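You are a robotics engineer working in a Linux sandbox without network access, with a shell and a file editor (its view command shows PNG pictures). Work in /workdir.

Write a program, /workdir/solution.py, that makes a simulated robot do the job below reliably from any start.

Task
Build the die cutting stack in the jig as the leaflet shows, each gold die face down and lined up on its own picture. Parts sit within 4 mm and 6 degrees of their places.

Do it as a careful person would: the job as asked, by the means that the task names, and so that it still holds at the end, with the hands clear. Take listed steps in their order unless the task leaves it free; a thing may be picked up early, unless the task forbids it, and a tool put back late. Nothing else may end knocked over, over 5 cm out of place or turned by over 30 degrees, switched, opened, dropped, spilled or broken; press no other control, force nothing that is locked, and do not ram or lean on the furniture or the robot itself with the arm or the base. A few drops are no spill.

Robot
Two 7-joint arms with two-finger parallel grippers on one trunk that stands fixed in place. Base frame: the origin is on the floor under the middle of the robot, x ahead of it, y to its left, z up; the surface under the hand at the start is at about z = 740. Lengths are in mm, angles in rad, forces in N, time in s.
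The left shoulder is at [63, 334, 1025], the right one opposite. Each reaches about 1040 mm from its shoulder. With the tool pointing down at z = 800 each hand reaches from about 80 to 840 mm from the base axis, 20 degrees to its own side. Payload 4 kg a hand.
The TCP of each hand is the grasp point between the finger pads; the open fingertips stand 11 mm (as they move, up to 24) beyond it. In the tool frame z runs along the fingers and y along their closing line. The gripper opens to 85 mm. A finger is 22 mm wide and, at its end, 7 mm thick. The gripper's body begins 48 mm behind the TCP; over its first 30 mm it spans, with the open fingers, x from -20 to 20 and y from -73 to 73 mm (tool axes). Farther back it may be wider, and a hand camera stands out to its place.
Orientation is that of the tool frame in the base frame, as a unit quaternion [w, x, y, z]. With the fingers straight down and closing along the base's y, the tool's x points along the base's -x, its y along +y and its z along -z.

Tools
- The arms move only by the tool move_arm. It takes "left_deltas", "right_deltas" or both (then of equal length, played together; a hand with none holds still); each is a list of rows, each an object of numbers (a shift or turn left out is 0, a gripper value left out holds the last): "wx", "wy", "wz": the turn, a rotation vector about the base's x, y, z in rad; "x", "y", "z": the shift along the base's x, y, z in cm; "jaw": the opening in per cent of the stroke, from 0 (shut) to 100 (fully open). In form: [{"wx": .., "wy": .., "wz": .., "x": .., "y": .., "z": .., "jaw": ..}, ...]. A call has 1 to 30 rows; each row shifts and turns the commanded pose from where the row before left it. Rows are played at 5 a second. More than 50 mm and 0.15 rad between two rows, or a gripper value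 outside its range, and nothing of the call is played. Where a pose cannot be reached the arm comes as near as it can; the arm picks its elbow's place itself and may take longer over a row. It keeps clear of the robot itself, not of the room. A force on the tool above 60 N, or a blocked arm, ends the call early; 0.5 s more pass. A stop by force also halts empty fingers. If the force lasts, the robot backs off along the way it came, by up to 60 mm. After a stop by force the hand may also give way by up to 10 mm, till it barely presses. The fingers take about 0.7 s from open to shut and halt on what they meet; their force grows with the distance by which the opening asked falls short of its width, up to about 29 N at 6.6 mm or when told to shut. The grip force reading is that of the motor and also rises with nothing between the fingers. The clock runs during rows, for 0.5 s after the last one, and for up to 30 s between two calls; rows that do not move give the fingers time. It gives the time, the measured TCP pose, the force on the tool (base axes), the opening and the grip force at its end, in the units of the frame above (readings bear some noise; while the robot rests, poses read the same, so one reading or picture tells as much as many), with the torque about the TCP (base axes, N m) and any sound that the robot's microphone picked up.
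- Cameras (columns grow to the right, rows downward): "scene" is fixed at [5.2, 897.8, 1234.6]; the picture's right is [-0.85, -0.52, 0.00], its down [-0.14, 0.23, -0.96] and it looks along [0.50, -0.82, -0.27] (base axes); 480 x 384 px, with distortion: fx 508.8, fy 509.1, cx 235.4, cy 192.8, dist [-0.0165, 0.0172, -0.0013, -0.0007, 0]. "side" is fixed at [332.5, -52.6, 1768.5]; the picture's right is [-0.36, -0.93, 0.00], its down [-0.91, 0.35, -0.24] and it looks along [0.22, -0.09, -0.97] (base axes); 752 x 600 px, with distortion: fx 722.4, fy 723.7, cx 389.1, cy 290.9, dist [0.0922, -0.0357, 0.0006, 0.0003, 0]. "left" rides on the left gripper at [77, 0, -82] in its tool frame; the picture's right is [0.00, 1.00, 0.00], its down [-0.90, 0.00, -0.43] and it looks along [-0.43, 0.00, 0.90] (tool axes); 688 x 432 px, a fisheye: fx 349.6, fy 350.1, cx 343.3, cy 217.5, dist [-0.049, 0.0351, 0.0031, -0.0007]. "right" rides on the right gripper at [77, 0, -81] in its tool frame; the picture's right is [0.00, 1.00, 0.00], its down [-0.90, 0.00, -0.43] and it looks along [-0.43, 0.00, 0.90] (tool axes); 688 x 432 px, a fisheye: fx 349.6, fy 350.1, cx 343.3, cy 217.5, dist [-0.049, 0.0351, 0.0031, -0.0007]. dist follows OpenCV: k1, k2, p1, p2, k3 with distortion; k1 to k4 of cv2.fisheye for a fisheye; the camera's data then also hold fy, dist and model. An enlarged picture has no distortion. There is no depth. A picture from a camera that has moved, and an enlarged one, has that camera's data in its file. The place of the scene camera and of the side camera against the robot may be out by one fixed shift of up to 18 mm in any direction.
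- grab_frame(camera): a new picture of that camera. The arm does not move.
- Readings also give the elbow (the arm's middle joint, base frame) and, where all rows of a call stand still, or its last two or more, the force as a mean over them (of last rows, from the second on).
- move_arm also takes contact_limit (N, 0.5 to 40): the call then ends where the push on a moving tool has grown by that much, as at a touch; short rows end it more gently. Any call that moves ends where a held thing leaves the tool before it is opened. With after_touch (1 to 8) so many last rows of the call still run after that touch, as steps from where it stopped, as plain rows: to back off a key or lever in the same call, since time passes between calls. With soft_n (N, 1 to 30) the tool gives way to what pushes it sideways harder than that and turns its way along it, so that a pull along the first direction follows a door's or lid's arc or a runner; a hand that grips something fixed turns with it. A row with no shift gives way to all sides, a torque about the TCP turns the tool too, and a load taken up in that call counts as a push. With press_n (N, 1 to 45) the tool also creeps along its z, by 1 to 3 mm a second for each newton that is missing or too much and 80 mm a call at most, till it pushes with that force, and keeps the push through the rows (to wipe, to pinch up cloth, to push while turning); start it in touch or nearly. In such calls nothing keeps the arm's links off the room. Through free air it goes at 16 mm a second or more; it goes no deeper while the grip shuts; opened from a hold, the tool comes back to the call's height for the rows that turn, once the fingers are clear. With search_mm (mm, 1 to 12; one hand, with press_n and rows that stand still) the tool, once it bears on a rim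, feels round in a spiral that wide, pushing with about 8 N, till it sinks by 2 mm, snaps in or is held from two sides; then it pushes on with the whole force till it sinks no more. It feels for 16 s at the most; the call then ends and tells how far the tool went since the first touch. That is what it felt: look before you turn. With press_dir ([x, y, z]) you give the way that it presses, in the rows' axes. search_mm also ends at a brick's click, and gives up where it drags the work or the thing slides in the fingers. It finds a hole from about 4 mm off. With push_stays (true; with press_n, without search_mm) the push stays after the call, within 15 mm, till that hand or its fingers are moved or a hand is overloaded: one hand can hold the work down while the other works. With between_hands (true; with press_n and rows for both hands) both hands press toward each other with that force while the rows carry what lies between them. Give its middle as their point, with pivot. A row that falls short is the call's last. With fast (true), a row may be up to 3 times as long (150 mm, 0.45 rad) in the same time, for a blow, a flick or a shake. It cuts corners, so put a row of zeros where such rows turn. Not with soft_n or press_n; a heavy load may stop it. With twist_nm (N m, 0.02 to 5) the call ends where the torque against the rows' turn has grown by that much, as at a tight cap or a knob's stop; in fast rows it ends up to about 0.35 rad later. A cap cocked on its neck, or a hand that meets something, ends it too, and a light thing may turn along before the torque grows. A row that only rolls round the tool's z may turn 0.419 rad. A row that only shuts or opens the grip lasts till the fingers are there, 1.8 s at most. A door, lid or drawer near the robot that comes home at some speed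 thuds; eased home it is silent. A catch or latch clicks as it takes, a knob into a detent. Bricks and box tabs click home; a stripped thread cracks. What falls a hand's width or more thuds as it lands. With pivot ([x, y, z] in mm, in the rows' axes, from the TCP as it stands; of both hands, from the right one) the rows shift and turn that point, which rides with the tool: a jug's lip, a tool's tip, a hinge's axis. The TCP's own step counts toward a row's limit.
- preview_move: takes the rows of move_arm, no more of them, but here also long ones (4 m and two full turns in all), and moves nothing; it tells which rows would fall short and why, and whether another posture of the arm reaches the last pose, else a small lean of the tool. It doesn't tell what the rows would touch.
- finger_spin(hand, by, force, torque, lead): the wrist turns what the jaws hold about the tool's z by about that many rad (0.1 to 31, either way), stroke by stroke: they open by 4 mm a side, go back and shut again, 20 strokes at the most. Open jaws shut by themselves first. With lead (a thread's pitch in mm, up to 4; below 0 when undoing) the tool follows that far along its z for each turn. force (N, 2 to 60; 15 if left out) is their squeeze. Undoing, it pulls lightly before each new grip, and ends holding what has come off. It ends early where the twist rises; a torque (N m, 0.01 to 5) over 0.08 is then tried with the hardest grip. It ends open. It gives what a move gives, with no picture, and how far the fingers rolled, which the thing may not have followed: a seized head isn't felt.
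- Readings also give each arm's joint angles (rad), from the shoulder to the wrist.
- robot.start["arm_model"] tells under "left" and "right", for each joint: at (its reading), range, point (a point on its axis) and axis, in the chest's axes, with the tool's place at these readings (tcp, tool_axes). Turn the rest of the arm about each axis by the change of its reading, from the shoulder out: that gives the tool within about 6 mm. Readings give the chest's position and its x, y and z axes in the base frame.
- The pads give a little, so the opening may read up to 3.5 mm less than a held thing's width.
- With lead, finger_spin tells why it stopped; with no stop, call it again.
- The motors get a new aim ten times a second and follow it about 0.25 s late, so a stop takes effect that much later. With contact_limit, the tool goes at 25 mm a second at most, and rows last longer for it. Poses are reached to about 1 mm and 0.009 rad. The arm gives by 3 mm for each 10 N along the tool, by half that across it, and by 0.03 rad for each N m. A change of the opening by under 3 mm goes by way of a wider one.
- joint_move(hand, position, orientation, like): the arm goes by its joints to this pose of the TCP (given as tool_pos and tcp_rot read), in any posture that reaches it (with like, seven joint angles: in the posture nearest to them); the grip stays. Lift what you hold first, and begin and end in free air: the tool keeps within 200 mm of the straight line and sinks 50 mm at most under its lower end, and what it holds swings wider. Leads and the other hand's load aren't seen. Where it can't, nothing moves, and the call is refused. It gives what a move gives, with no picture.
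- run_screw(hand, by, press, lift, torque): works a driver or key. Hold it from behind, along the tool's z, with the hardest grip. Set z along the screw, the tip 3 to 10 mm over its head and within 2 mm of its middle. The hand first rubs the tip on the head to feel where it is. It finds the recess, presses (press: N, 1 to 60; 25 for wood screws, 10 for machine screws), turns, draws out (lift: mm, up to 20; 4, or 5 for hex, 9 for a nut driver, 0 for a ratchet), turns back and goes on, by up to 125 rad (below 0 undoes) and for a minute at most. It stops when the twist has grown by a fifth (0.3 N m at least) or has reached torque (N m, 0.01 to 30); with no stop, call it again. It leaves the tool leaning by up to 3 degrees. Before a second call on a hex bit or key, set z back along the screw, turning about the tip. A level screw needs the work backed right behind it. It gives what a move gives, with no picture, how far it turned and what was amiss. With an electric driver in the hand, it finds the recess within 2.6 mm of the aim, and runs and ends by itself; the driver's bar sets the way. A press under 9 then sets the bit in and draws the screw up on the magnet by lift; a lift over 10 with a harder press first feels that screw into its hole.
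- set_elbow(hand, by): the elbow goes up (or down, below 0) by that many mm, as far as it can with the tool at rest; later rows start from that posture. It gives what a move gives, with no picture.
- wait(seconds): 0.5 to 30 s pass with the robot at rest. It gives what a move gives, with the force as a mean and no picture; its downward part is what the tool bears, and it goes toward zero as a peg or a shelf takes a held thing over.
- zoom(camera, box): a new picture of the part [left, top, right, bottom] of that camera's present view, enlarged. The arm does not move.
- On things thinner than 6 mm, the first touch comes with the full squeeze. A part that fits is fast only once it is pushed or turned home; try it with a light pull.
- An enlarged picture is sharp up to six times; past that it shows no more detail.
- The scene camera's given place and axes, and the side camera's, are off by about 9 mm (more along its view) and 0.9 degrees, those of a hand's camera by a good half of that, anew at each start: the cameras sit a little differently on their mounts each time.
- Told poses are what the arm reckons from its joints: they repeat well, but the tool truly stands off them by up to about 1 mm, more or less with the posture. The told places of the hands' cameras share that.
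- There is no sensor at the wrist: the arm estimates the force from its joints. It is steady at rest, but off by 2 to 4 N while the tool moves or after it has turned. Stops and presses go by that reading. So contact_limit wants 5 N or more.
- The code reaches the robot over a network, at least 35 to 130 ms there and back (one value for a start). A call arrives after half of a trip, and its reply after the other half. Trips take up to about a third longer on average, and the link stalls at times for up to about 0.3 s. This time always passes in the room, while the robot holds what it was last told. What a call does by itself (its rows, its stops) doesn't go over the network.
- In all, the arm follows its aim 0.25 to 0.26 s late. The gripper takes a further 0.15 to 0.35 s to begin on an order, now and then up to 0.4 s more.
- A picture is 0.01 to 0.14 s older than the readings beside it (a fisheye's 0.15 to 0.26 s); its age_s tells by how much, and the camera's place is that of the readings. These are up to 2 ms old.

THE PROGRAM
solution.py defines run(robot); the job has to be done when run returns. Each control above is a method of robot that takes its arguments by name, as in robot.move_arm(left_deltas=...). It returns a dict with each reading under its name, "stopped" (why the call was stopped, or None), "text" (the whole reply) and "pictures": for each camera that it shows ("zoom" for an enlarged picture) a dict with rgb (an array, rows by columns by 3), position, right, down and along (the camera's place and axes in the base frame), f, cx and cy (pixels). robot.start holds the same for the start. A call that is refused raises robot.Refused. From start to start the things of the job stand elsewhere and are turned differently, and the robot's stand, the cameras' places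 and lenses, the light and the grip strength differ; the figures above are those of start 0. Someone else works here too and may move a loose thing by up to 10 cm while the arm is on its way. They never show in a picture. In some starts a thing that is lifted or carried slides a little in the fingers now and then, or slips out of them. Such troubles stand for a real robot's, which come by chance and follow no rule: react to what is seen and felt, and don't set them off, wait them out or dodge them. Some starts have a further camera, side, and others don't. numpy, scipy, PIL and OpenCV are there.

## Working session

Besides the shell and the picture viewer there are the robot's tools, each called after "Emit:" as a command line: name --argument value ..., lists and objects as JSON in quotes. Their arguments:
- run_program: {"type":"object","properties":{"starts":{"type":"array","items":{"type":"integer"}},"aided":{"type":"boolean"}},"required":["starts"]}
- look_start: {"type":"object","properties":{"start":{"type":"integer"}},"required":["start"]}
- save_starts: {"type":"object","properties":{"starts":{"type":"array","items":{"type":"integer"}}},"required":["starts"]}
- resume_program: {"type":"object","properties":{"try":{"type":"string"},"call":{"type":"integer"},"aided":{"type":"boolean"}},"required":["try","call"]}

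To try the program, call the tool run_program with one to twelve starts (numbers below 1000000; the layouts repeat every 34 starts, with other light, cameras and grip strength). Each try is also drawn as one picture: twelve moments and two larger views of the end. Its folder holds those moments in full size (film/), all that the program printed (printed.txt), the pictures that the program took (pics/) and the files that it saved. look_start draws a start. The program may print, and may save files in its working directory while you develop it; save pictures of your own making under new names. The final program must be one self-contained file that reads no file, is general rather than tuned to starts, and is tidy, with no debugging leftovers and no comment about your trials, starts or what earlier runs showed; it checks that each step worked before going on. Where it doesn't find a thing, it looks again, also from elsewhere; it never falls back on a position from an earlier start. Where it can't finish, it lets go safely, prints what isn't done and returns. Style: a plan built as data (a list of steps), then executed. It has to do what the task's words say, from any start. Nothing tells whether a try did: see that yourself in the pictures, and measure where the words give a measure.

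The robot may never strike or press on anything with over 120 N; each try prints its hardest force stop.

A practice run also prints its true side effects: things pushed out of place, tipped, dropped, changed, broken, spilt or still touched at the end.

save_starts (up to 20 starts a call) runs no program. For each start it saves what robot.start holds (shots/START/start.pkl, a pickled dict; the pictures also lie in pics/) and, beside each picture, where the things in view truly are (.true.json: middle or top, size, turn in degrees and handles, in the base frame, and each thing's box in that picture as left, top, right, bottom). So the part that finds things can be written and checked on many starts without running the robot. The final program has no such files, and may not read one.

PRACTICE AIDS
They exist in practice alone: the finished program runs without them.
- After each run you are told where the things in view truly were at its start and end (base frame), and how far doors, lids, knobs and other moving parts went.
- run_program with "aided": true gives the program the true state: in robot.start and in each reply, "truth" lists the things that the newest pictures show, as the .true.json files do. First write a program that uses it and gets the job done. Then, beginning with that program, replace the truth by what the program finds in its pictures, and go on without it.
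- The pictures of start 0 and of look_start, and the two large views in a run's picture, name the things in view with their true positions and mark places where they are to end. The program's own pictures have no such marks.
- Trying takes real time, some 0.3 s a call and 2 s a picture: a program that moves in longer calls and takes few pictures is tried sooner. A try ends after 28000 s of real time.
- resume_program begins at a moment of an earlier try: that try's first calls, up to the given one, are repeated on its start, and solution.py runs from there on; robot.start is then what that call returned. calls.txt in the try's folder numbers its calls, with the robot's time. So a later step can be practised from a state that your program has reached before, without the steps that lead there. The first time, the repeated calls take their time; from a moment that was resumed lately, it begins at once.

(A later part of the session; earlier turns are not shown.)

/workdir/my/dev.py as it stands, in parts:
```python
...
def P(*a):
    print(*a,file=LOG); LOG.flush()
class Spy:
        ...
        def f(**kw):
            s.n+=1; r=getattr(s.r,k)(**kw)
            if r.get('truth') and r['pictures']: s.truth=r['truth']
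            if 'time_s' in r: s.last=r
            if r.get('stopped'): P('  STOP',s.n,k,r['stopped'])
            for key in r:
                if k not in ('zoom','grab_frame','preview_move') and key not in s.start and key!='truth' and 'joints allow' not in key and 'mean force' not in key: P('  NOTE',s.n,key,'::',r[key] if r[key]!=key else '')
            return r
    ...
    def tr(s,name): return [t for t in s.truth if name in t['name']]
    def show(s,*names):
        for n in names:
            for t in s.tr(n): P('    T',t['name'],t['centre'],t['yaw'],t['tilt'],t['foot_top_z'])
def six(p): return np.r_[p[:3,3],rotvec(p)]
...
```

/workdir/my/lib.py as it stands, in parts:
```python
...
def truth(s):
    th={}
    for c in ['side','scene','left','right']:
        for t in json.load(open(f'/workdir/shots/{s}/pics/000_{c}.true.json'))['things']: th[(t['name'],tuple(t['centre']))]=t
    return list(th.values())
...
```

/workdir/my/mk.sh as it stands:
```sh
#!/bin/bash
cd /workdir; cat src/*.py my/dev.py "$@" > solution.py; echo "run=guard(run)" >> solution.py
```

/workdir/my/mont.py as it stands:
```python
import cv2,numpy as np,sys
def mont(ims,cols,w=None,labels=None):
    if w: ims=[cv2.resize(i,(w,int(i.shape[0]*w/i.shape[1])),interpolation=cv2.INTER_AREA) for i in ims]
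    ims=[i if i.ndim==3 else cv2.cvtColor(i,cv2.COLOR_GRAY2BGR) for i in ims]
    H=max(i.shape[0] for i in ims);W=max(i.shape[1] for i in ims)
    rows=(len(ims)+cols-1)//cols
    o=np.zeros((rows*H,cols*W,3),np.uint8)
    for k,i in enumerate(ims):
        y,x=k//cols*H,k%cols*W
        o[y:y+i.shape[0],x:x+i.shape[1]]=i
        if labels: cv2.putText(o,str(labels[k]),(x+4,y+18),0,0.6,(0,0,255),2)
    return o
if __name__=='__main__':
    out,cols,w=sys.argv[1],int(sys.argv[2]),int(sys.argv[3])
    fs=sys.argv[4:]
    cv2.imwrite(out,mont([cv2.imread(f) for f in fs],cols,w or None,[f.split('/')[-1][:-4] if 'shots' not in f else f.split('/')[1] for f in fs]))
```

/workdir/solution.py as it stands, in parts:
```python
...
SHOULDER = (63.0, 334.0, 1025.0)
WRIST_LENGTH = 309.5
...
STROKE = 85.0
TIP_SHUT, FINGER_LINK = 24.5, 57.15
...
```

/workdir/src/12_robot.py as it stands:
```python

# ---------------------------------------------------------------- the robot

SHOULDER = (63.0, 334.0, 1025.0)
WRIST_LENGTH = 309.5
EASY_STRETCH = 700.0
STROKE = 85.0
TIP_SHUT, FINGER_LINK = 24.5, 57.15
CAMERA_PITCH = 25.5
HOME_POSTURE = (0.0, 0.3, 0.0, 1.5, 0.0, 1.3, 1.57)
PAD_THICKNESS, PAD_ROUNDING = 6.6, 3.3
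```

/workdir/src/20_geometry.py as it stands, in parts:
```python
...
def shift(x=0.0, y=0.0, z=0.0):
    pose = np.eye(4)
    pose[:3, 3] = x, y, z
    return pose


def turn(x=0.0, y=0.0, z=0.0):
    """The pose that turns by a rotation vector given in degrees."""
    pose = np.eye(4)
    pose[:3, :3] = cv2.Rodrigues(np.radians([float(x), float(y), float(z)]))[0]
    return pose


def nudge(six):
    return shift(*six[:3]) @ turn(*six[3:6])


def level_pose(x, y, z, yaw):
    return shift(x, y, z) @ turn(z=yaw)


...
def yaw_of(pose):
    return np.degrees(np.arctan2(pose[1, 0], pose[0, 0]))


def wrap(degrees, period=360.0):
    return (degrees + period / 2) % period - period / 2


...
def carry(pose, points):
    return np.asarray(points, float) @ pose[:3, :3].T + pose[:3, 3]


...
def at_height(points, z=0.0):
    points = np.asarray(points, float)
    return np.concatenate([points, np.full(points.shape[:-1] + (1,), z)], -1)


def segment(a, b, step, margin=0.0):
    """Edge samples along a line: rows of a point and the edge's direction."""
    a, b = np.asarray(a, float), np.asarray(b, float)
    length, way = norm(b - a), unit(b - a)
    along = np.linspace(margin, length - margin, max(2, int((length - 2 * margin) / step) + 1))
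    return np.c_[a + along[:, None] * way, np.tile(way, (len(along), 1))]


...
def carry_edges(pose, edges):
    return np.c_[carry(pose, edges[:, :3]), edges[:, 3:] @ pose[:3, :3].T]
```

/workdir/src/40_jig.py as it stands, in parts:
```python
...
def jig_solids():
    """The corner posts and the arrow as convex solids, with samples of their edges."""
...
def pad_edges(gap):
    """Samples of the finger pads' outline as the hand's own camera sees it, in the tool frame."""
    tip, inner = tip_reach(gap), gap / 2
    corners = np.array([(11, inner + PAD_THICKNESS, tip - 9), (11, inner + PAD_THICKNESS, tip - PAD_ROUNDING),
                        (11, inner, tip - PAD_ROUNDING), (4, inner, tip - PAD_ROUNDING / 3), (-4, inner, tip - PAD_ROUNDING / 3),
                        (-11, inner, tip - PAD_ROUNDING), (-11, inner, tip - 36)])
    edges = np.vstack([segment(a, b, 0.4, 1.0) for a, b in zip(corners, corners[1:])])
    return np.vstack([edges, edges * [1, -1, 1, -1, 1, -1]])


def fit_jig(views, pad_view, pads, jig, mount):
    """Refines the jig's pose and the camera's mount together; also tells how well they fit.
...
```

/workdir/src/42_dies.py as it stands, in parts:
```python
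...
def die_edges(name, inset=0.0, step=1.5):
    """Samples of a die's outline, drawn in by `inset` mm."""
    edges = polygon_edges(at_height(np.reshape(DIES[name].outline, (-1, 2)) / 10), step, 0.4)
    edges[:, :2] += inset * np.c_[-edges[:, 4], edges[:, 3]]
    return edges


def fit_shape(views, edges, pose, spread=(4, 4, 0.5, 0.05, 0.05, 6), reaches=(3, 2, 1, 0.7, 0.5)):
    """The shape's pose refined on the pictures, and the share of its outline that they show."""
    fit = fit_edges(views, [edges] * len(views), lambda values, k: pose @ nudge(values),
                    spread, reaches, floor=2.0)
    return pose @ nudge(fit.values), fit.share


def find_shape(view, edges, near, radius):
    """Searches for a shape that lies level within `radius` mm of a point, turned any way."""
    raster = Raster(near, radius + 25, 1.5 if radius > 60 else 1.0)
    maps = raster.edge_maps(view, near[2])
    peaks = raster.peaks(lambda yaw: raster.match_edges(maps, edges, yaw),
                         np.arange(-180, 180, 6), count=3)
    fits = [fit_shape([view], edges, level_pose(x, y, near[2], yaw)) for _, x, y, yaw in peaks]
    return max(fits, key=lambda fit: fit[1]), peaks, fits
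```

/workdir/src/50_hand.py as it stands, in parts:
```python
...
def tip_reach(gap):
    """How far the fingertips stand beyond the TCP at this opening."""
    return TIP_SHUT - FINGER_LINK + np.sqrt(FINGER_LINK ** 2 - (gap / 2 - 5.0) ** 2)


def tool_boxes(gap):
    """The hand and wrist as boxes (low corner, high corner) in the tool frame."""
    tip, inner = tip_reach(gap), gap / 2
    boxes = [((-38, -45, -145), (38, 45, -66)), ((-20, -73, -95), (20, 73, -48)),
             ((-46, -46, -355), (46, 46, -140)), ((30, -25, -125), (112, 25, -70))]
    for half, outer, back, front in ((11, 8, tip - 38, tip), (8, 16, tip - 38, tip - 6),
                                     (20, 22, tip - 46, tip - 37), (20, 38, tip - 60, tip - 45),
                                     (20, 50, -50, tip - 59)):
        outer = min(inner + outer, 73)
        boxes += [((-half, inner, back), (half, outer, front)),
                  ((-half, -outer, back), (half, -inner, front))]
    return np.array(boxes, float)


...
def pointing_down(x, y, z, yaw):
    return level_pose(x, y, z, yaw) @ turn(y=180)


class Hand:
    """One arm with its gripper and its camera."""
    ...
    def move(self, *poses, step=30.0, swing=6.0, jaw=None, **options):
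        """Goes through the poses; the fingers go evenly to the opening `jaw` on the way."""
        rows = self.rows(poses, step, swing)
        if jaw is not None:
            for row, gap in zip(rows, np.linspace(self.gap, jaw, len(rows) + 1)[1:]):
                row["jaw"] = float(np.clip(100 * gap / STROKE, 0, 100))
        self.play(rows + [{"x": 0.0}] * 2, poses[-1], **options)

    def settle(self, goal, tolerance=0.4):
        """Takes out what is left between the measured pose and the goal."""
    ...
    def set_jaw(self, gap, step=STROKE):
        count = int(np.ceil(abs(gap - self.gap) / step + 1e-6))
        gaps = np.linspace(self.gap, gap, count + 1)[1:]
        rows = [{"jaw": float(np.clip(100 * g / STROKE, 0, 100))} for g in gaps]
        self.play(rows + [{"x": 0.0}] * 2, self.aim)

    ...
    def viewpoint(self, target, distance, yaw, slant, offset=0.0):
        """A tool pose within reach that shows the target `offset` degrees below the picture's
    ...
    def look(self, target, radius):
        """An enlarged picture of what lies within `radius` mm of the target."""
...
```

```bash
cd /workdir && python3 - <<'E'
s=open('src/40_jig.py').read()
i=s.index('    tip, inner = tip_reach(gap), gap / 2'); j=s.index('    edges = np.vstack([segment(a, b, 0.4')
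s=s[:i]+'''    tip, inner, side = tip_reach(gap), gap / 2, PAD_WIDTH / 2
    outer, corner = inner + PAD_THICKNESS, tip - PAD_ROUNDING
    corners = np.array([(side, outer, tip - 9), (side, outer, corner), (side, inner, corner),
                        (4, inner, tip - 1), (-4, inner, tip - 1), (-side, inner, corner),
                        (-side, inner, tip - 36)])
'''+s[j:]
open('src/40_jig.py','w').write(s)
s=open('src/42_dies.py').read().replace('key=lambda fit: fit[1]), peaks, fits','key=lambda fit: fit[1])').replace('count=3','count=6')
open('src/42_dies.py','w').write(s)
E
sed -i 's/^PAD_THICKNESS.*/PAD_WIDTH, PAD_THICKNESS, PAD_ROUNDING = 22.0, 6.6, 3.7/' src/12_robot.py
cat > my/e_cal.py <<'E'
def cal1(h,jig):
    V=[]
    for d,yaw,sl in ((400,30,30),(300,20,10),(310,160,5),(330,90,-25),(300,90,15)):
        h.move(h.viewpoint(jig[:3,3],d,yaw*h.sign,sl,-10)); V.append(h.look(jig[:3,3],185))
    h.set_jaw(30); pv=h.look(carry(h.pose,[0,0,10]),35); pv.clear[3:-3,3:-3]=1
    h.jig,h.mount,sh=fit_jig(V,pv,carry_edges(h.pose,pad_edges(h.gap)),jig,h.mount)
    P(h.side,six(h.jig),six(h.mount),sh); h.set_jaw(85)
E
cat > my/e5.py <<'E'
def run(robot):
    robot=Spy(robot); R=Hand(robot,'right')
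    R.move(shift(z=max(0,1000-R.pose[2,3]))@R.pose,jaw=85)
    cal1(R,level_pose(633,-60,790,0))
    R.move(R.viewpoint(R.jig[:3,3],230,-90,10,-10)); P(robot.n)
E
my/mk.sh my/e_cal.py my/e5.py; python3 -c "
import pickle;s=pickle.load(open('/workdir/shots/0/start.pkl','rb'));m=s['arm_model']['right'];print(m.keys() if isinstance(m,dict) else m);print([j['range'] for j in m['joints']] if 'joints' in m else m)"
```

```text
dict_keys(['at', 'range', 'point', 'axis', 'slides', 'tcp', 'tool_axes'])
{'at': [1.99666, -0.62116, 1.31301, 1.58598, 0.60633, 1.70396, 2.49477], 'range': [[-3.05433, 3.05433], [-2.19911, 2.19911], [-3.05433, 3.05433], [0.03491, 2.53073], [-3.05433, 3.05433], [-2.04204, 2.04204], [-3.05433, 3.05433]], 'point': [[60.0, -330.0, -128.4], [64.9, -327.8, 0.0], [121.3, -436.7, 171.1], [168.3, -544.3, 345.7], [329.7, -416.1, 377.7], [413.4, -352.8, 392.1], [413.9, -352.6, 224.6]], 'axis': [[0.0, 0.0, 1.0], [-0.9107, -0.4131, 0.0], [-0.2405, 0.53, -0.8132], [-0.557, 0.6107, 0.5628], [-0.7912, -0.5963, -0.136], [-0.6016, 0.7988, -0.0021], [-0.0038, -0.0002, 1.0]], 'slides': [False, False, False, False, False, False, False], 'tcp': [414.5, -352.6, 82.6], 'tool_axes': [[-1.0, 0.0012, -0.0038], [0.0012, 1.0, 0.0002], [0.0038, 0.0002, -1.0]]}
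```

Emit:
resume_program --try "013_start6" --call 103 --aided true

```text
start 6: the program ran to its end; ended at 195 s after 16 calls; force stops 0; side effects: none; picture: runs/015_start6/film.png
truly, at the start (base frame, mm): green cutting plate middle [649.0, 234.0, 827.0], turned -63.0 degrees; garden topper sheet middle [672.0, 189.0, 826.0], turned -63.0 degrees; wild rose die middle [541.0, -431.0, 776.0], turned -74.0 degrees; butterfly die middle [718.0, -311.0, 776.0], turned -149.0 degrees; tulip die middle [552.0, -360.0, 776.0], turned -74.0 degrees; heart die middle [616.0, -440.0, 776.0], turned -126.0 degrees; teacup die middle [563.0, -289.0, 776.0], turned -64.0 degrees; bow die middle [629.0, -371.0, 776.0], turned -114.0 degrees; bluebird die middle [697.0, -455.0, 776.0], turned -79.0 degrees; oak leaf die middle [639.0, -300.0, 776.0], turned -94.0 degrees; gift tag die middle [709.0, -383.0, 776.0], turned -109.0 degrees; milky shim middle [627.0, 278.0, 827.0], turned -63.0 degrees; green cutting plate middle [605.0, 323.0, 827.0], turned -63.0 degrees; plate rack middle [639.0, 254.0, 759.0], turned -63.0 degrees; die board middle [630.0, -371.0, 758.0], turned -99.0 degrees
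truly, at the end (base frame, mm): green cutting plate middle [633.0, -61.0, 792.0], turned -90.0 degrees; garden topper sheet middle [633.0, -68.0, 793.0], turned -91.0 degrees; wild rose die middle [541.0, -431.0, 776.0], turned -74.0 degrees; butterfly die middle [718.0, -311.0, 776.0], turned -149.0 degrees; tulip die middle [552.0, -360.0, 776.0], turned -74.0 degrees; heart die middle [616.0, -440.0, 776.0], turned -126.0 degrees; teacup die middle [563.0, -289.0, 776.0], turned -64.0 degrees; bow die middle [629.0, -371.0, 776.0], turned -114.0 degrees; bluebird die middle [697.0, -455.0, 776.0], turned -79.0 degrees; oak leaf die middle [639.0, -300.0, 776.0], turned -94.0 degrees; gift tag die middle [709.0, -383.0, 776.0], turned -109.0 degrees; milky shim middle [627.0, 278.0, 827.0], turned -63.0 degrees; green cutting plate middle [605.0, 323.0, 827.0], turned -63.0 degrees; die stack leaflet middle [884.0, -111.0, 873.0], turned -86.0 degrees; die board middle [630.0, -371.0, 758.0], turned -99.0 degrees; plate rack middle [639.0, 254.0, 759.0], turned -63.0 degrees
```

```bash
cd /workdir && cat runs/015*/log.txt; tail -2 runs/015*/calls.txt
```

```text
right [631.16 -60.66 788.89  -0.06   0.2    0.04] [ 5.36 -0.85 -3.41 -0.29 -0.16  0.23] [0.73 0.76 0.77 0.95 0.93 1.  ]
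16
118 193.7 s move_arm
119 195.2 s move_arm
```

```bash
cd /workdir && cat >> src/42_dies.py <<'E'


def die_grip(name):
    """The point midway between the pads in the die's frame, y along the closing line; the width."""
    direction, offset = DIES[name].grip
    frame = turn(z=direction - 90) @ shift(-offset)
    x, y, _ = carry(inv(frame), die_edges(name, step=0.3)[:, :3]).T
    low, high = y[abs(x) <= PAD_WIDTH / 2].min(), y[abs(x) <= PAD_WIDTH / 2].max()
    return frame @ shift(y=(low + high) / 2), high - low
E
cat > my/e5.py <<'E'
def run(robot):
    robot=Spy(robot); R=Hand(robot,'right')
    R.jig=nudge([631.16,-60.66,788.89,-0.06,0.2,0.04]); R.mount=nudge([5.36,-0.85,-3.41,-0.29,-0.16,0.23])
    zs=R.jig[2,3]+3.5; v=R.look(R.jig[:3,3],115)
    pics={n:find_shape(v,die_edges(n,1.),(*R.jig[:2,3],zs),58) for n in DIES}
    R.move(R.viewpoint((630,-371,777),290,-90,10,-12)); v=R.look((630,-371,777),150)
    dies={n:find_shape(v,die_edges(n),(630,-371,777),130)[0] for n in DIES}
    for n in DIES:
        e=die_edges(n); F,w=die_grip(n); goal=pics[n][0]@shift(z=1)
        def G(flip): return F@turn(z=180*flip)@turn(y=180)@shift(z=1+BELOW)@turn(y=LEAN)@shift(z=-tip_reach(w))
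        flip=min((0,1),key=lambda f:max(abs(wrap(yaw_of(p@G(f))+180+150)) for p in (goal,dies[n]))); g=G(flip)
        def via(p):
            a,b=[wrap(yaw_of(q)+180+170)-170 for q in (R.aim,p)]; m=(R.aim[:3,3]+p[:3,3])/2
            return pointing_down(*m,(a+b)/2),p
        R.move(*via(shift(z=45)@dies[n]@g),jaw=w+14,swing=8)
        d,sh=fit_shape([R.look(dies[n][:3,3],45)],e,dies[n])
        R.move(d@g,step=10); d2,sh2=fit_shape([R.look(d[:3,3],35)],e,d)
        R.set_jaw(w-SQ,3); gap=R.gap; h0=inv(R.pose)@d2
        R.move(shift(z=70)@R.aim,step=15); R.move(*via(shift(z=45)@goal@g),shift(z=22)@goal@g,swing=8)
        d3,sh3=fit_shape([R.look((R.pose@h0)[:3,3],35)],e,R.pose@h0,(3,3,1,4,4,6)); h=inv(R.pose)@d3
        rel=shift(z=BELOW+2+11*abs(np.sin(np.radians(LEAN)))+(w/2+7)*abs(np.sin(np.radians(TILT))))@goal@F@turn(x=TILT)@inv(F)
        flat=level_pose(*d3[:3,3],yaw_of(d3)); a=rel@inv(flat)@R.pose
        R.move(a,step=6); R.settle(a); f=R.force; R.set_jaw(w+6,3); R.move(shift(z=50)@R.aim,step=15)
        d4,sh4=fit_shape([R.look(goal[:3,3],45)],e,goal); t=robot.tr(n)[0]
        P(n,np.array([w,gap,pics[n][1],sh,sh2,sh3,sh4]),'pre',six(inv(d)@d2)[[0,1,2,5]],'hand',six(inv(h0)@h),'end',six(inv(goal)@d4)[[0,1,2,5]],np.array(t['centre'])-goal[:3,3],round(wrap(t['yaw']-yaw_of(goal)),1),t['tilt'],f[2],robot.n)
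    R.move(*via(R.viewpoint(R.jig[:3,3],230,-90,10,-10)),jaw=85); R.look(R.jig[:3,3],115); P(robot.tr('leaflet'))
BELOW,SQ,LEAN,TILT=2.5,3,0,0
E
my/mk.sh my/e5.py
```

```text
(no output)
```

Emit:
resume_program --try "015_start6" --call 119 --aided true

```text
start 6: the program ran to its end; ended at 405 s after 137 calls; force stops 0; side effects: none; picture: runs/016_start6/film.png
truly, at the start (base frame, mm): green cutting plate middle [649.0, 234.0, 827.0], turned -63.0 degrees; garden topper sheet middle [672.0, 189.0, 826.0], turned -63.0 degrees; wild rose die middle [541.0, -431.0, 776.0], turned -74.0 degrees; butterfly die middle [718.0, -311.0, 776.0], turned -149.0 degrees; tulip die middle [552.0, -360.0, 776.0], turned -74.0 degrees; heart die middle [616.0, -440.0, 776.0], turned -126.0 degrees; teacup die middle [563.0, -289.0, 776.0], turned -64.0 degrees; bow die middle [629.0, -371.0, 776.0], turned -114.0 degrees; bluebird die middle [697.0, -455.0, 776.0], turned -79.0 degrees; oak leaf die middle [639.0, -300.0, 776.0], turned -94.0 degrees; gift tag die middle [709.0, -383.0, 776.0], turned -109.0 degrees; milky shim middle [627.0, 278.0, 827.0], turned -63.0 degrees; green cutting plate middle [605.0, 323.0, 827.0], turned -63.0 degrees; plate rack middle [639.0, 254.0, 759.0], turned -63.0 degrees; die board middle [630.0, -371.0, 758.0], turned -99.0 degrees
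truly, at the end (base frame, mm): green cutting plate middle [633.0, -61.0, 792.0], turned -90.0 degrees; garden topper sheet middle [633.0, -68.0, 793.0], turned -91.0 degrees; wild rose die middle [541.0, -431.0, 776.0], turned -74.0 degrees; butterfly die middle [718.0, -312.0, 776.0], turned -150.0 degrees; tulip die middle [552.0, -360.0, 776.0], turned -74.0 degrees; heart die middle [615.0, -440.0, 776.0], turned -126.0 degrees; teacup die middle [564.0, -289.0, 776.0], turned -64.0 degrees; bow die middle [629.0, -371.0, 776.0], turned -113.0 degrees; bluebird die middle [697.0, -455.0, 776.0], turned -78.0 degrees; oak leaf die middle [639.0, -300.0, 776.0], turned -95.0 degrees; gift tag die middle [708.0, -384.0, 776.0], turned -110.0 degrees; milky shim middle [627.0, 278.0, 827.0], turned -63.0 degrees; green cutting plate middle [605.0, 323.0, 827.0], turned -63.0 degrees; die stack leaflet middle [884.0, -111.0, 873.0], turned -86.0 degrees; die board middle [630.0, -371.0, 758.0], turned -99.0 degrees; plate rack middle [639.0, 254.0, 759.0], turned -63.0 degrees
```

```bash
cd /workdir && cat runs/016*/log.txt; tail -2 runs/016*/calls.txt
```

```text
tulip [29.55 26.3   1.    1.    1.    0.3   0.72] pre [ 0.26  0.38  0.03 -0.04] hand [-0.02  1.54 -0.05  1.09 -0.59  1.68] end [-0.19 -0.8  -0.11  0.26] [-126.91 -243.69  -17.58] 2.0 0 0.5 19
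butterfly [32.99 30.7   0.98  1.    1.    0.27  0.91] pre [-0.17  0.35  0.06 -0.  ] hand [ 0.36  0.69  0.15  1.77  0.78 -0.6 ] end [ 0.81  0.42 -0.49 -1.61] [  38.76 -245.43  -17.74] -39.1 0 0.8 34
wild rose [32.01 29.2   1.    1.    1.    0.4   0.72] pre [ 0.12  0.15 -0.09 -0.02] hand [-1.69  0.97 -0.21 -0.8   1.6   2.61] end [ 0.17  0.57 -0.24  0.22] [-139.38 -410.64  -17.6 ] 16.9 0 0.3 49
bow [34.26 31.1   1.    1.    1.    0.16  0.68] pre [-0.26 -0.12 -0.09 -0.01] hand [-0.54 -0.82 -0.08 -0.15  0.84  1.85] end [ 0.25  1.35 -0.2  -1.  ] [  -1.74 -254.22  -17.72] -32.0 0 -0.8 62
teacup [28.99 25.9   0.97  1.    1.    0.4   0.67] pre [-0.41  0.2   0.04  0.02] hand [ 1.54  0.84  0.08  0.7  -0.82 -2.16] end [ 0.2  -0.43 -0.16 -0.84] [ -67.76 -221.09  -17.76] 27.0 0 0.2 77
heart [36.38 34.    0.96  1.    1.    0.14  0.71] pre [ 0.16  0.26 -0.06 -0.06] hand [-1.2   1.91  0.    0.46  0.47 -0.5 ] end [ 0.68  0.06 -0.21 -0.01] [ -16.28 -421.82  -17.68] -22.9 0 0.0 92
gift tag [26.02 22.9   1.    1.    1.    0.28  0.95] pre [ 0.48  0.42 -0.05 -0.08] hand [ 0.48 -0.43  0.05 -0.53  0.19  1.33] end [ 0.36 -0.22 -0.4  -1.72] [ 123.49 -270.04  -17.76] -43.9 0 1.1 105
oak leaf [28.73 25.5   1.    1.    1.    0.33  0.81] pre [-0.05  0.04  0.2  -0.02] hand [ 0.23  1.59 -0.24  1.19 -0.26  0.47] end [ 0.27 -0.39 -0.31 -1.33] [  55.9  -235.01  -17.72] 30.8 0 1.6 120
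bluebird [26.89 24.1   1.    1.    0.99  0.46  0.71] pre [ 0.08  0.29 -0.05 -0.  ] hand [-0.07 -0.17 -0.07  0.08  0.18  1.92] end [-0.6  -0.17 -0.14  0.3 ] [ 112.85 -435.76  -17.77] 12.9 0 0.2 135
[{'name': 'die stack leaflet', 'centre': [884.0, -111.0, 873.0], 'size': [420.0, 193.0, 265.0], 'yaw': -86.0, 'tilt': 0, 'foot_top_z': [740.0, 1005.0]}]
255 404.7 s move_arm
256 404.8 s zoom
```

```bash
cd /workdir && f=($(ls runs/016*/pics/*zoom.png)); python3 my/mont.py my/a.png 4 400 ${f[2]} ${f[3]} ${f[4]} ${f[27]}
```

```text
(no output)
```

View /workdir/my/a.png

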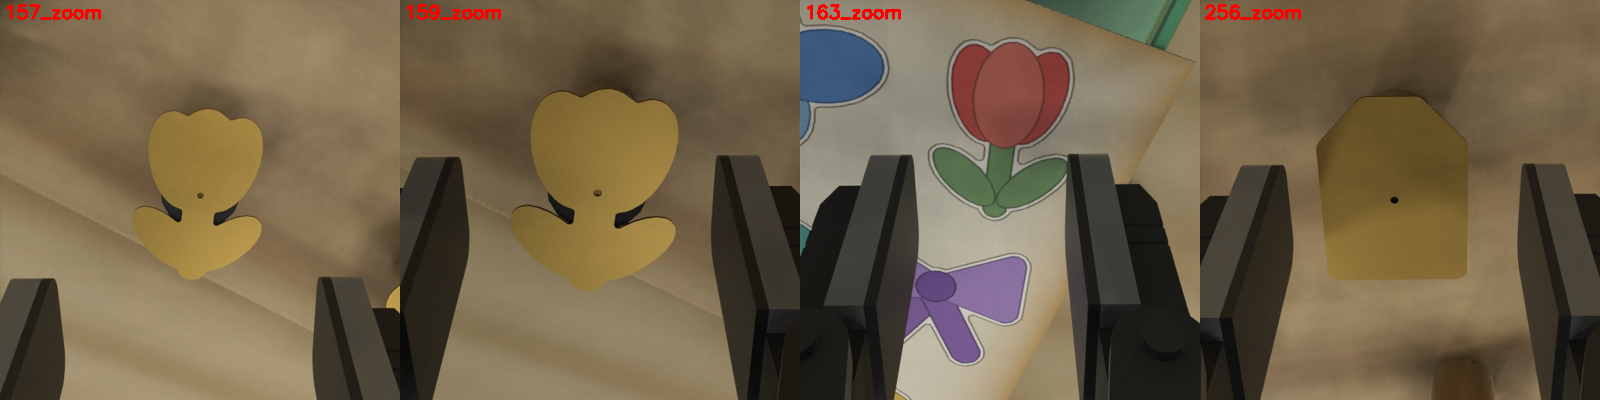

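```bash
cd /workdir && cat > my/e6.py <<'E'
def run(robot):
    robot=Spy(robot); R=Hand(robot,'right')
    R.jig=nudge([631.16,-60.66,788.89,-0.06,0.2,0.04]); R.mount=nudge([5.36,-0.85,-3.41,-0.29,-0.16,0.23])
    c=lambda:carry(R.pose,[0,0,20])
    for g in (30,26.5,23,0):
        R.set_jaw(g); P(g,R.gap,robot.last['right_gripper_force'],R.force); R.look(c(),35); robot.show('tulip')
    for z in (2,3,20):
        R.move(shift(z=z)@R.aim,step=3); P(z,R.gap,robot.last['right_gripper_force'],R.force); R.look(c(),35); robot.show('tulip')
E
my/mk.sh my/e6.py; sed -n 120,130p runs/016*/calls.txt
```

```text
120 195.3 s grab_frame
121 195.3 s zoom
122 200.6 s move_arm
123 200.7 s zoom
124 206.5 s move_arm
125 206.5 s zoom
126 208.5 s move_arm
127 208.6 s zoom
128 211.6 s move_arm
129 213.5 s move_arm
130 216.7 s move_arm
```

Emit:
resume_program --try "016_start6" --call 125 --aided true

```text
start 6: the program ran to its end; ended at 217 s after 15 calls; force stops 0; side effects: none; picture: runs/017_start6/film.png
truly, at the start (base frame, mm): green cutting plate middle [649.0, 234.0, 827.0], turned -63.0 degrees; garden topper sheet middle [672.0, 189.0, 826.0], turned -63.0 degrees; wild rose die middle [541.0, -431.0, 776.0], turned -74.0 degrees; butterfly die middle [718.0, -311.0, 776.0], turned -149.0 degrees; tulip die middle [552.0, -360.0, 776.0], turned -74.0 degrees; heart die middle [616.0, -440.0, 776.0], turned -126.0 degrees; teacup die middle [563.0, -289.0, 776.0], turned -64.0 degrees; bow die middle [629.0, -371.0, 776.0], turned -114.0 degrees; bluebird die middle [697.0, -455.0, 776.0], turned -79.0 degrees; oak leaf die middle [639.0, -300.0, 776.0], turned -94.0 degrees; gift tag die middle [709.0, -383.0, 776.0], turned -109.0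 degrees; milky shim middle [627.0, 278.0, 827.0], turned -63.0 degrees; green cutting plate middle [605.0, 323.0, 827.0], turned -63.0 degrees; plate rack middle [639.0, 254.0, 759.0], turned -63.0 degrees; die board middle [630.0, -371.0, 758.0], turned -99.0 degrees
truly, at the end (base frame, mm): green cutting plate middle [633.0, -61.0, 792.0], turned -90.0 degrees; garden topper sheet middle [633.0, -68.0, 793.0], turned -91.0 degrees; wild rose die middle [541.0, -431.0, 776.0], turned -74.0 degrees; butterfly die middle [718.0, -311.0, 776.0], turned -149.0 degrees; tulip die middle [552.0, -360.0, 776.0], turned -74.0 degrees; heart die middle [616.0, -440.0, 776.0], turned -126.0 degrees; teacup die middle [563.0, -289.0, 776.0], turned -64.0 degrees; bow die middle [629.0, -371.0, 776.0], turned -114.0 degrees; bluebird die middle [697.0, -455.0, 776.0], turned -79.0 degrees; oak leaf die middle [639.0, -300.0, 776.0], turned -94.0 degrees; gift tag die middle [709.0, -383.0, 776.0], turned -109.0 degrees; milky shim middle [627.0, 278.0, 827.0], turned -63.0 degrees; green cutting plate middle [605.0, 323.0, 827.0], turned -63.0 degrees; die board middle [630.0, -371.0, 758.0], turned -99.0 degrees; ink cube middle [548.0, -660.0, 750.0], turned -100.0 degrees; sequin tin middle [658.0, -655.0, 751.0], turned -90.0 degrees
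```

```bash
cd /workdir && cat runs/017*/log.txt; python3 my/mont.py my/a.png 4 350 $(ls runs/017*/pics/*zoom.png | tail -7)
```

```text
30 29.6 0.0 [2.4 1.9 1.3]
    T tulip die [552.0, -360.0, 776.0] -74.0 0 [776.0, 777.0]
26.5 26.6 0.0 [2.4 1.9 1.3]
    T tulip die [552.0, -360.0, 776.0] -74.0 0 [776.0, 777.0]
23 22.9 0.0 [2.3 2.2 1.2]
    T tulip die [552.0, -360.0, 776.0] -74.0 0 [776.0, 777.0]
0 0.0 35.9 [1.9 2.1 1.3]
    T tulip die [552.0, -360.0, 776.0] -74.0 0 [776.0, 777.0]
2 0.0 35.6 [2.  1.2 1.4]
    T tulip die [552.0, -360.0, 776.0] -74.0 0 [776.0, 777.0]
3 0.0 35.4 [1.3 1.  2.2]
    T tulip die [552.0, -360.0, 776.0] -74.0 0 [776.0, 777.0]
20 0.0 35.8 [1.9 2.4 1.5]
    T tulip die [552.0, -360.0, 776.0] -74.0 0 [776.0, 777.0]
```

Emit:
resume_program --try "016_start6" --call 127 --aided true

```text
start 6: the program ran to its end; ended at 222 s after 10 calls; force stops 0; side effects: none; picture: runs/018_start6/film.png
truly, at the start (base frame, mm): green cutting plate middle [649.0, 234.0, 827.0], turned -63.0 degrees; garden topper sheet middle [672.0, 189.0, 826.0], turned -63.0 degrees; wild rose die middle [541.0, -431.0, 776.0], turned -74.0 degrees; butterfly die middle [718.0, -311.0, 776.0], turned -149.0 degrees; tulip die middle [552.0, -360.0, 776.0], turned -74.0 degrees; heart die middle [616.0, -440.0, 776.0], turned -126.0 degrees; teacup die middle [563.0, -289.0, 776.0], turned -64.0 degrees; bow die middle [629.0, -371.0, 776.0], turned -114.0 degrees; bluebird die middle [697.0, -455.0, 776.0], turned -79.0 degrees; oak leaf die middle [639.0, -300.0, 776.0], turned -94.0 degrees; gift tag die middle [709.0, -383.0, 776.0], turned -109.0 degrees; milky shim middle [627.0, 278.0, 827.0], turned -63.0 degrees;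 green cutting plate middle [605.0, 323.0, 827.0], turned -63.0 degrees; plate rack middle [639.0, 254.0, 759.0], turned -63.0 degrees; die board middle [630.0, -371.0, 758.0], turned -99.0 degrees
truly, at the end (base frame, mm): green cutting plate middle [633.0, -61.0, 792.0], turned -90.0 degrees; garden topper sheet middle [633.0, -68.0, 793.0], turned -91.0 degrees; wild rose die middle [541.0, -431.0, 776.0], turned -74.0 degrees; butterfly die middle [718.0, -311.0, 776.0], turned -149.0 degrees; tulip die middle [552.0, -359.0, 776.0], turned -73.0 degrees; heart die middle [616.0, -440.0, 776.0], turned -126.0 degrees; teacup die middle [564.0, -289.0, 776.0], turned -64.0 degrees; bow die middle [629.0, -371.0, 776.0], turned -114.0 degrees; bluebird die middle [697.0, -455.0, 776.0], turned -79.0 degrees; oak leaf die middle [639.0, -300.0, 776.0], turned -94.0 degrees; gift tag die middle [709.0, -383.0, 776.0], turned -109.0 degrees; milky shim middle [627.0, 278.0, 827.0], turned -63.0 degrees; green cutting plate middle [605.0, 323.0, 827.0], turned -63.0 degrees; die board middle [630.0, -371.0, 758.0], turned -99.0 degrees; ink cube middle [548.0, -660.0, 750.0], turned -100.0 degrees; sequin tin middle [658.0, -655.0, 751.0], turned -90.0 degrees
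EXC
```

```bash
cd /workdir && cat runs/018*/log.txt; python3 my/mont.py my/a.png 4 350 $(ls runs/018*/pics/*zoom.png | tail -7)
```

```text
30 29.6 0.0 [1.9 0.9 2.1]
    T tulip die [552.0, -360.0, 776.0] -74.0 0 [776.0, 777.0]
26.5 26.6 0.1 [1.2 0.7 3.8]
    T tulip die [552.0, -359.0, 777.0] -74.0 1 [776.0, 777.0]
23 20.4 0.1 [0.6 1.9 4.9]
    T tulip die [553.0, -360.0, 776.0] -74.0 0 [776.0, 777.0]
0 0.0 34.1 [3.9 2.  4.5]
    T tulip die [552.0, -359.0, 776.0] -73.0 0 [776.0, 777.0]
  STOP 10 move_arm stopped in row 3 (right hand): the held thing left the tool; the commanded pose is now the measured one
  NOTE 10 stopped in row 3 (right hand) :: the held thing left the tool; the commanded pose is now the measured one
 line 585, in move
    self.play(rows + [{"x": 0.0}] * 2, poses[-1], **options)
    ~~~~~~~~~^^^^^^^^^^^^^^^^^^^^^^^^^^^^^^^^^^^^^^^^^^^^^^^
  File "solution.py", line 572, in play
    raise Stopped(f"the {self.side} hand stopped: {reply['stopped']}")
<run_path>.Stopped: the right hand stopped: stopped in row 3 (right hand): the held thing left the tool; the commanded pose is now the measured one
```

View /workdir/my/a.png

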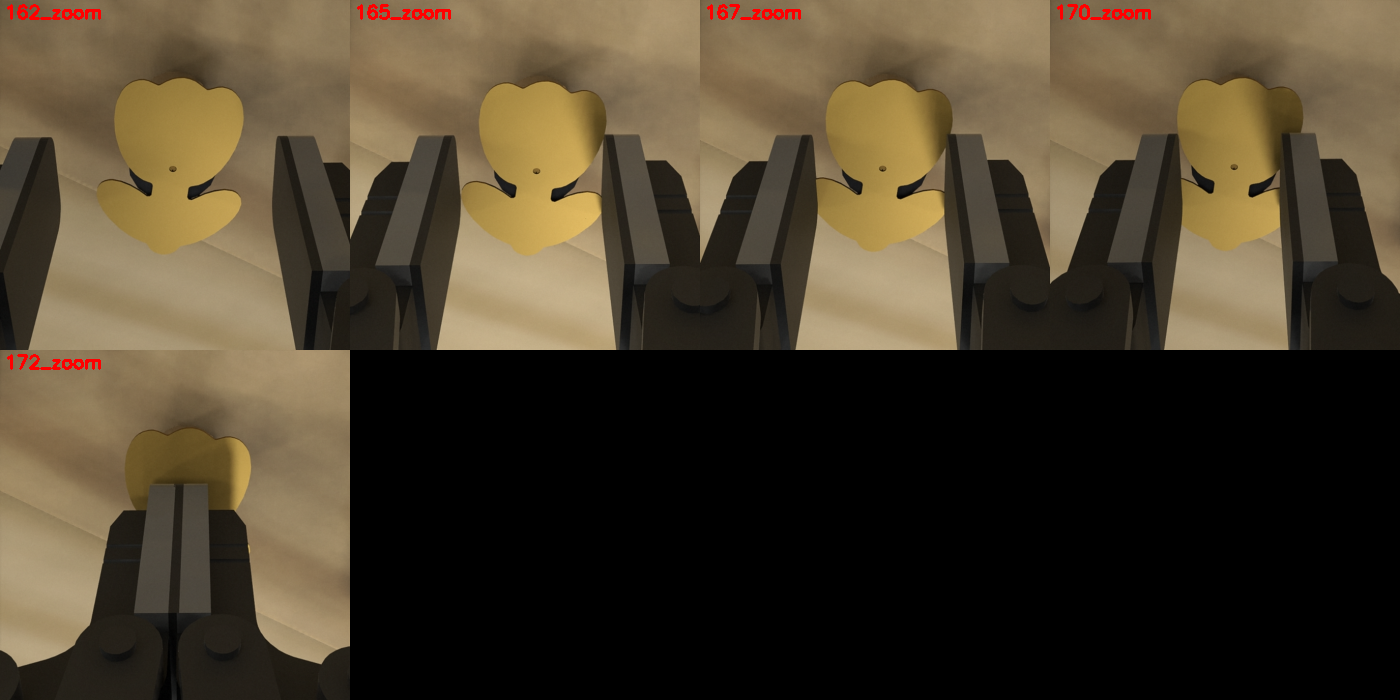

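```bash
cd /workdir && sed -i 's/(630,-371,777),130/(630,-371,R.jig[2,3]-13),130/; s/^BELOW.*/BELOW,SQ,LEAN,TILT=3.5,3,0,0/; s/np.array(\[w,gap,pics/np.array([w,gap,gf,d2[2,3],pics/; s/gap=R.gap;/gap=R.gap; gf=robot.last["right_gripper_force"];/' my/e5.py && my/mk.sh my/e5.py
```

```text
(no output)
```

Emit:
resume_program --try "015_start6" --call 119 --aided true

```text
start 6: the program ran to its end; ended at 410 s after 137 calls; force stops 0; side effects: none; picture: runs/019_start6/film.png
truly, at the start (base frame, mm): green cutting plate middle [649.0, 234.0, 827.0], turned -63.0 degrees; garden topper sheet middle [672.0, 189.0, 826.0], turned -63.0 degrees; wild rose die middle [541.0, -431.0, 776.0], turned -74.0 degrees; butterfly die middle [718.0, -311.0, 776.0], turned -149.0 degrees; tulip die middle [552.0, -360.0, 776.0], turned -74.0 degrees; heart die middle [616.0, -440.0, 776.0], turned -126.0 degrees; teacup die middle [563.0, -289.0, 776.0], turned -64.0 degrees; bow die middle [629.0, -371.0, 776.0], turned -114.0 degrees; bluebird die middle [697.0, -455.0, 776.0], turned -79.0 degrees; oak leaf die middle [639.0, -300.0, 776.0], turned -94.0 degrees; gift tag die middle [709.0, -383.0, 776.0], turned -109.0 degrees; milky shim middle [627.0, 278.0, 827.0], turned -63.0 degrees; green cutting plate middle [605.0, 323.0, 827.0], turned -63.0 degrees; plate rack middle [639.0, 254.0, 759.0], turned -63.0 degrees; die board middle [630.0, -371.0, 758.0], turned -99.0 degrees
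truly, at the end (base frame, mm): green cutting plate middle [633.0, -61.0, 792.0], turned -90.0 degrees; garden topper sheet middle [633.0, -68.0, 793.0], turned -91.0 degrees; wild rose die middle [682.0, -20.0, 794.0], turned -91.0 degrees; butterfly die middle [679.0, -66.0, 794.0], turned -111.0 degrees; tulip die middle [679.0, -115.0, 794.0], turned -75.0 degrees; heart die middle [630.0, -18.0, 794.0], turned -102.0 degrees; teacup die middle [632.0, -68.0, 794.0], turned -90.0 degrees; bow die middle [632.0, -117.0, 794.0], turned -81.0 degrees; bluebird die middle [585.0, -20.0, 794.0], turned -90.0 degrees; oak leaf die middle [585.0, -63.0, 794.0], turned -126.0 degrees; gift tag die middle [586.0, -113.0, 794.0], turned -64.0 degrees; milky shim middle [627.0, 278.0, 827.0], turned -63.0 degrees; green cutting plate middle [605.0, 323.0, 827.0], turned -63.0 degrees; die stack leaflet middle [884.0, -111.0, 873.0], turned -86.0 degrees; die board middle [630.0, -371.0, 758.0], turned -99.0 degrees; plate rack middle [639.0, 254.0, 759.0], turned -63.0 degrees
```

```bash
cd /workdir && cat runs/019*/log.txt; python3 my/mont.py my/a.png 5 300 $(ls runs/019*/pics/*zoom.png | awk 'NR%4==1 && NR>1')  $(ls runs/019*/pics/*zoom.png | tail -1)
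```

```text
tulip [ 29.55  29.6   17.5  777.37   1.     1.     1.     1.     0.98] pre [ 0.24  0.84  0.45 -0.12] hand [-0.09  0.39  0.23 -0.49 -0.17 -0.1 ] end [-0.11 -1.04  0.6  -0.33] [0.09 1.31 0.42] 0.9 0 0.8 19
butterfly [ 32.99  32.6   13.   777.13   0.98   1.     1.     1.     1.  ] pre [-0.37  0.18  0.13 -0.04] hand [-0.77 -0.84  0.07 -0.55 -0.38 -0.55] end [ 0.8  -0.64  0.72  0.13] [-0.24  0.58  0.26] -0.1 0 0.3 34
wild rose [ 32.01  31.8   14.8  776.96   1.     1.     1.     0.99   1.  ] pre [-0.1  -0.02  0.38 -0.05] hand [ 0.44 -0.72  0.64 -0.9   0.88 -0.22] end [ 0.73  0.49  0.71 -0.53] [1.62 0.36 0.4 ] -0.1 0 1.0 49
bow [ 34.26  34.    18.4  777.01   1.     1.     1.     1.     1.  ] pre [-0.23  0.04  0.08 -0.02] hand [-0.77 -0.41  0.04 -0.49 -0.19  0.93] end [ 0.59  0.02  0.6  -0.48] [ 1.26 -0.22  0.28] -0.0 0 -0.4 64
teacup [ 28.99  28.9   16.   777.31   0.97   1.     1.     1.     1.  ] pre [ 0.13  0.29  0.31 -0.  ] hand [ 0.17  0.15  0.19 -0.42  0.12 -0.93] end [ 0.45 -0.4   0.6   0.25] [ 0.24 -0.09  0.24] 1.0 0 0.9 77
heart [ 36.38  36.3   13.8  777.16   0.96   1.     1.     0.96   1.  ] pre [-0.13  0.01  0.36 -0.08] hand [-0.95 -1.01  0.01 -0.2   0.07 -0.92] end [ 0.49 -1.78  0.41  0.5 ] [-1.28  0.18  0.32] 1.1 0 -0.8 90
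gift tag [ 26.02  25.9   14.6  777.24   1.     1.     1.     1.     1.  ] pre [ 0.29  0.9   0.26 -0.11] hand [-1.21 -0.13  0.11 -0.41  0.12 -1.13] end [ 0.77 -0.61  0.67  1.24] [1.5  0.96 0.24] 2.1 0 1.0 105
oak leaf [ 28.73  28.5   16.3  777.28   1.     1.     1.     1.     0.9 ] pre [0.07 0.5  0.39 0.06] hand [-0.85 -0.14 -0.02 -0.37  0.07 -0.31] end [-0.53  0.15  0.46 -0.72] [1.9  1.99 0.28] -0.2 0 0.6 120
bluebird [ 26.89  25.5    4.7  777.     1.     1.     1.     1.     1.  ] pre [-0.27  0.13  0.26 -0.06] hand [ 0.74 -0.26  0.3  -0.51 -0.77  4.04] end [0.71 0.39 0.6  0.5 ] [ 0.85 -0.76  0.22] 0.9 0 -0.3 135
[{'name': 'die stack leaflet', 'centre': [884.0, -111.0, 873.0], 'size': [420.0, 193.0, 265.0], 'yaw': -86.0, 'tilt': 0, 'foot_top_z': [740.0, 1005.0]}]
```

```bash
cd /workdir
python3 - <<'E'
s=open('/workdir/src/50_hand.py').read()
s=s.replace("""    tip, inner = tip_reach(gap), gap / 2
    boxes = [((-38, -45, -145), (38, 45, -66)), ((-20, -73, -95), (20, 73, -48)),""","""    tip, inner, span = tip_reach(gap), gap / 2, 64 + 9 * gap / STROKE
    boxes = [((-38, -45, -145), (38, 45, -66)), ((-20, -span, -95), (20, span, -48)),""").replace("min(inner + outer, 73)","min(inner + outer, span)")
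open('/workdir/src/50_hand.py','w').write(s)
E
cat > my/plan.py <<'E'
from lib import *
J=pickle.load(open('my/jigs.pkl','rb'))
def jig_of(s):
    j=J[s]; j=np.array(j); p=j[:2,3] if j.ndim==2 else j[:2]
    return level_pose(*(np.round((p-[633,-60])/50)*50+[633,-60]),790,0)
def parts_of(s):
    T=[t for t in truth(s) if any(k in t['name'] for k in('green','sheet','shim'))]; T.sort(key=lambda t:t['centre'][1])
    return [(level_pose(*t['centre'][:2],750+t['size'][0]/2,t['yaw']+90)@turn(x=90),t['size'][1],t['size'][0]) for t in T]
def grid(p,L,W): return carry(p,at_height(np.array(list(product(np.linspace(-L/2,L/2,24),np.linspace(-W/2,W/2,16))))))
def clearance(pose,gap,pts):
    q=carry(inv(pose),pts)[:,None]; b=tool_boxes(gap); d=np.maximum(b[:,0]-q,q-b[:,1])
    return (norm(np.maximum(d,0),axis=-1)+np.minimum(d.max(-1),0)).min()
if __name__=='__main__':
  posts=jig_solids()[1][::3,:3]; SH=np.array(SHOULDER)
  st=lambda p:norm(carry(p,(0,0,-WRIST_LENGTH))-SH)
  for s in range(34):
    jig=jig_of(s); Pp=parts_of(s); row=f'{s} jig{jig[:2,3]} sheet{carry(inv(jig),Pp[0][0][:3,3])[:2]} {yaw_of(Pp[0][0]):.0f} |'
    for k,rest,ths in ((1,(0,2,3),(50,60,70)),(0,(2,3),(40,50)),(2,(3,),(40,50,60))):
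        p,L,W=Pp[k]; obs=np.vstack([grid(*Pp[i]) for i in rest]); best=[]
        for th,lean,off in product(ths,(-20,0,10,20,30,40),(-60,-30,0,30,60)):
            G=shift(off,W/2-14,0)@turn(z=lean)@turn(x=90)@shift(z=-TIP_SHUT); g=p@G
            g0=jig@shift(0,-W/2,0)@turn(x=th)@shift(0,W/2,0)@G; gap=25
            tip=carry(g0,(0,-gap/2,tip_reach(gap))); e=shift(*(carry(jig,(off,83,3))-tip))@g0
            r=max(st(shift(z=175 if k==1 else 80)@g),st(shift(z=30)@g0),st(e)); 
            c=min(clearance(e,gap,obs),clearance(g,22,obs)+5,clearance(e,gap,carry(jig,posts))+6,(728-r)+8,min(st(g),st(e))-245,20)
            best.append((round(c-.02*abs(off)-.02*abs(lean)-.02*th),th,lean,off))
        row+=f' {max(best)}'
    print(row)
E
python3 my/plan.py
```

```text
0 jig[ 633. -110.] sheet[-42. 184.] -5 | (11, 70, 40, 0) (19, 50, 20, 0) (19, 60, 10, 0)
1 jig[ 733. -110.] sheet[  1. 243.] 29 | (18, 70, 30, 0) (19, 50, 20, 0) (19, 60, 10, 0)
2 jig[ 633. -160.] sheet[ 58. 196.] 7 | (18, 70, 30, 0) (19, 50, 20, 0) (19, 60, 10, 0)
3 jig[ 683. -110.] sheet[-10. 165.] 4 | (3, 70, 40, -60) (19, 50, 20, 0) (19, 60, 10, 0)
4 jig[ 733. -210.] sheet[-55. 229.] -21 | (18, 60, 30, 30) (19, 50, 20, 0) (19, 50, 20, 0)
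5 jig[ 683. -160.] sheet[-73. 170.] -10 | (6, 70, 40, -60) (19, 50, 20, 0) (19, 60, 10, 0)
6 jig[633. -60.] sheet[ 39. 249.] 27 | (19, 70, 0, 0) (19, 50, 20, 0) (19, 60, 10, 0)
7 jig[ 683. -160.] sheet[ 38. 196.] 10 | (17, 70, 30, -30) (19, 50, 20, 0) (19, 60, 10, 0)
8 jig[733. -10.] sheet[-33. 207.] 19 | (18, 70, 30, 0) (19, 50, 20, 0) (19, 60, 10, 0)
9 jig[633. -10.] sheet[-37. 206.] -16 | (18, 70, 30, 0) (19, 50, 20, 0) (19, 60, 10, 0)
10 jig[633. -60.] sheet[-45. 198.] -8 | (18, 70, 30, 0) (19, 50, 20, 0) (19, 60, 10, 0)
11 jig[633. -10.] sheet[-67. 233.] -1 | (19, 70, 0, 0) (19, 50, 20, 0) (19, 60, 10, 0)
12 jig[ 683. -160.] sheet[-112.  190.] -21 | (14, 50, 10, 60) (19, 50, 20, 0) (19, 60, 10, 0)
13 jig[ 683. -160.] sheet[-27. 150.] 9 | (-11, 70, 40, -60) (17, 50, 20, 60) (19, 60, 10, 0)
14 jig[ 583. -160.] sheet[-75. 180.] -12 | (18, 60, 0, 60) (19, 50, 20, 0) (19, 60, 10, 0)
15 jig[683. -60.] sheet[ 23. 216.] 29 | (18, 70, 10, 30) (19, 50, 20, 0) (19, 60, 10, 0)
16 jig[683. -60.] sheet[-22. 151.] -13 | (5, 70, 40, -60) (19, 50, 20, 0) (19, 60, 10, 0)
17 jig[ 683. -160.] sheet[-41. 207.] 28 | (18, 70, 20, 30) (19, 50, 20, 0) (19, 60, 10, 0)
18 jig[ 583. -160.] sheet[-118.  210.] -23 | (19, 70, 0, 0) (19, 50, 20, 0) (19, 60, 10, 0)
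19 jig[ 683. -110.] sheet[-16. 215.] -8 | (19, 60, 10, 0) (19, 50, 20, 0) (19, 60, 10, 0)
20 jig[633. -60.] sheet[ 65. 223.] 0 | (19, 60, 10, 0) (19, 50, 20, 0) (19, 60, 10, 0)
21 jig[ 633. -160.] sheet[ 12. 233.] -18 | (19, 60, 10, 0) (19, 50, 20, 0) (19, 60, 10, 0)
22 jig[583. -60.] sheet[ 13. 162.] -4 | (10, 70, 30, -60) (19, 50, 20, 0) (19, 60, 10, 0)
23 jig[ 733. -210.] sheet[-74. 209.] 3 | (18, 60, 20, 0) (19, 50, 20, 0) (19, 50, 20, 0)
24 jig[ 733. -110.] sheet[-72. 208.] -33 | (17, 70, 30, -30) (19, 50, 20, 0) (19, 60, 10, 0)
25 jig[583. -60.] sheet[ 53. 288.] 30 | (19, 70, 0, 0) (19, 50, 20, 0) (19, 60, 10, 0)
26 jig[ 633. -160.] sheet[-10. 178.] 30 | (6, 70, 20, 60) (19, 50, 10, 0) (19, 60, 10, 0)
27 jig[ 683. -160.] sheet[ 36. 193.] 32 | (13, 70, 20, -60) (11, 50, 40, -60) (19, 60, 10, 0)
28 jig[583. -10.] sheet[-50. 260.] -11 | (19, 70, 0, 0) (19, 50, 20, 0) (19, 60, 10, 0)
29 jig[ 633. -110.] sheet[-28. 224.] 4 | (19, 70, 0, 0) (19, 50, 20, 0) (19, 60, 10, 0)
30 jig[ 733. -160.] sheet[-46. 191.] 4 | (17, 70, 30, 30) (19, 50, 20, 0) (19, 50, 20, 0)
31 jig[ 633. -110.] sheet[-94. 211.] -32 | (18, 60, 0, 30) (19, 50, 20, 0) (19, 60, 10, 0)
32 jig[ 633. -110.] sheet[ 26. 181.] 14 | (13, 70, 20, -60) (19, 50, 20, 0) (19, 60, 10, 0)
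33 jig[683. -10.] sheet[-30. 149.] -3 | (-9, 70, 40, -60) (19, 50, 20, 0) (19, 60, 10, 0)
```

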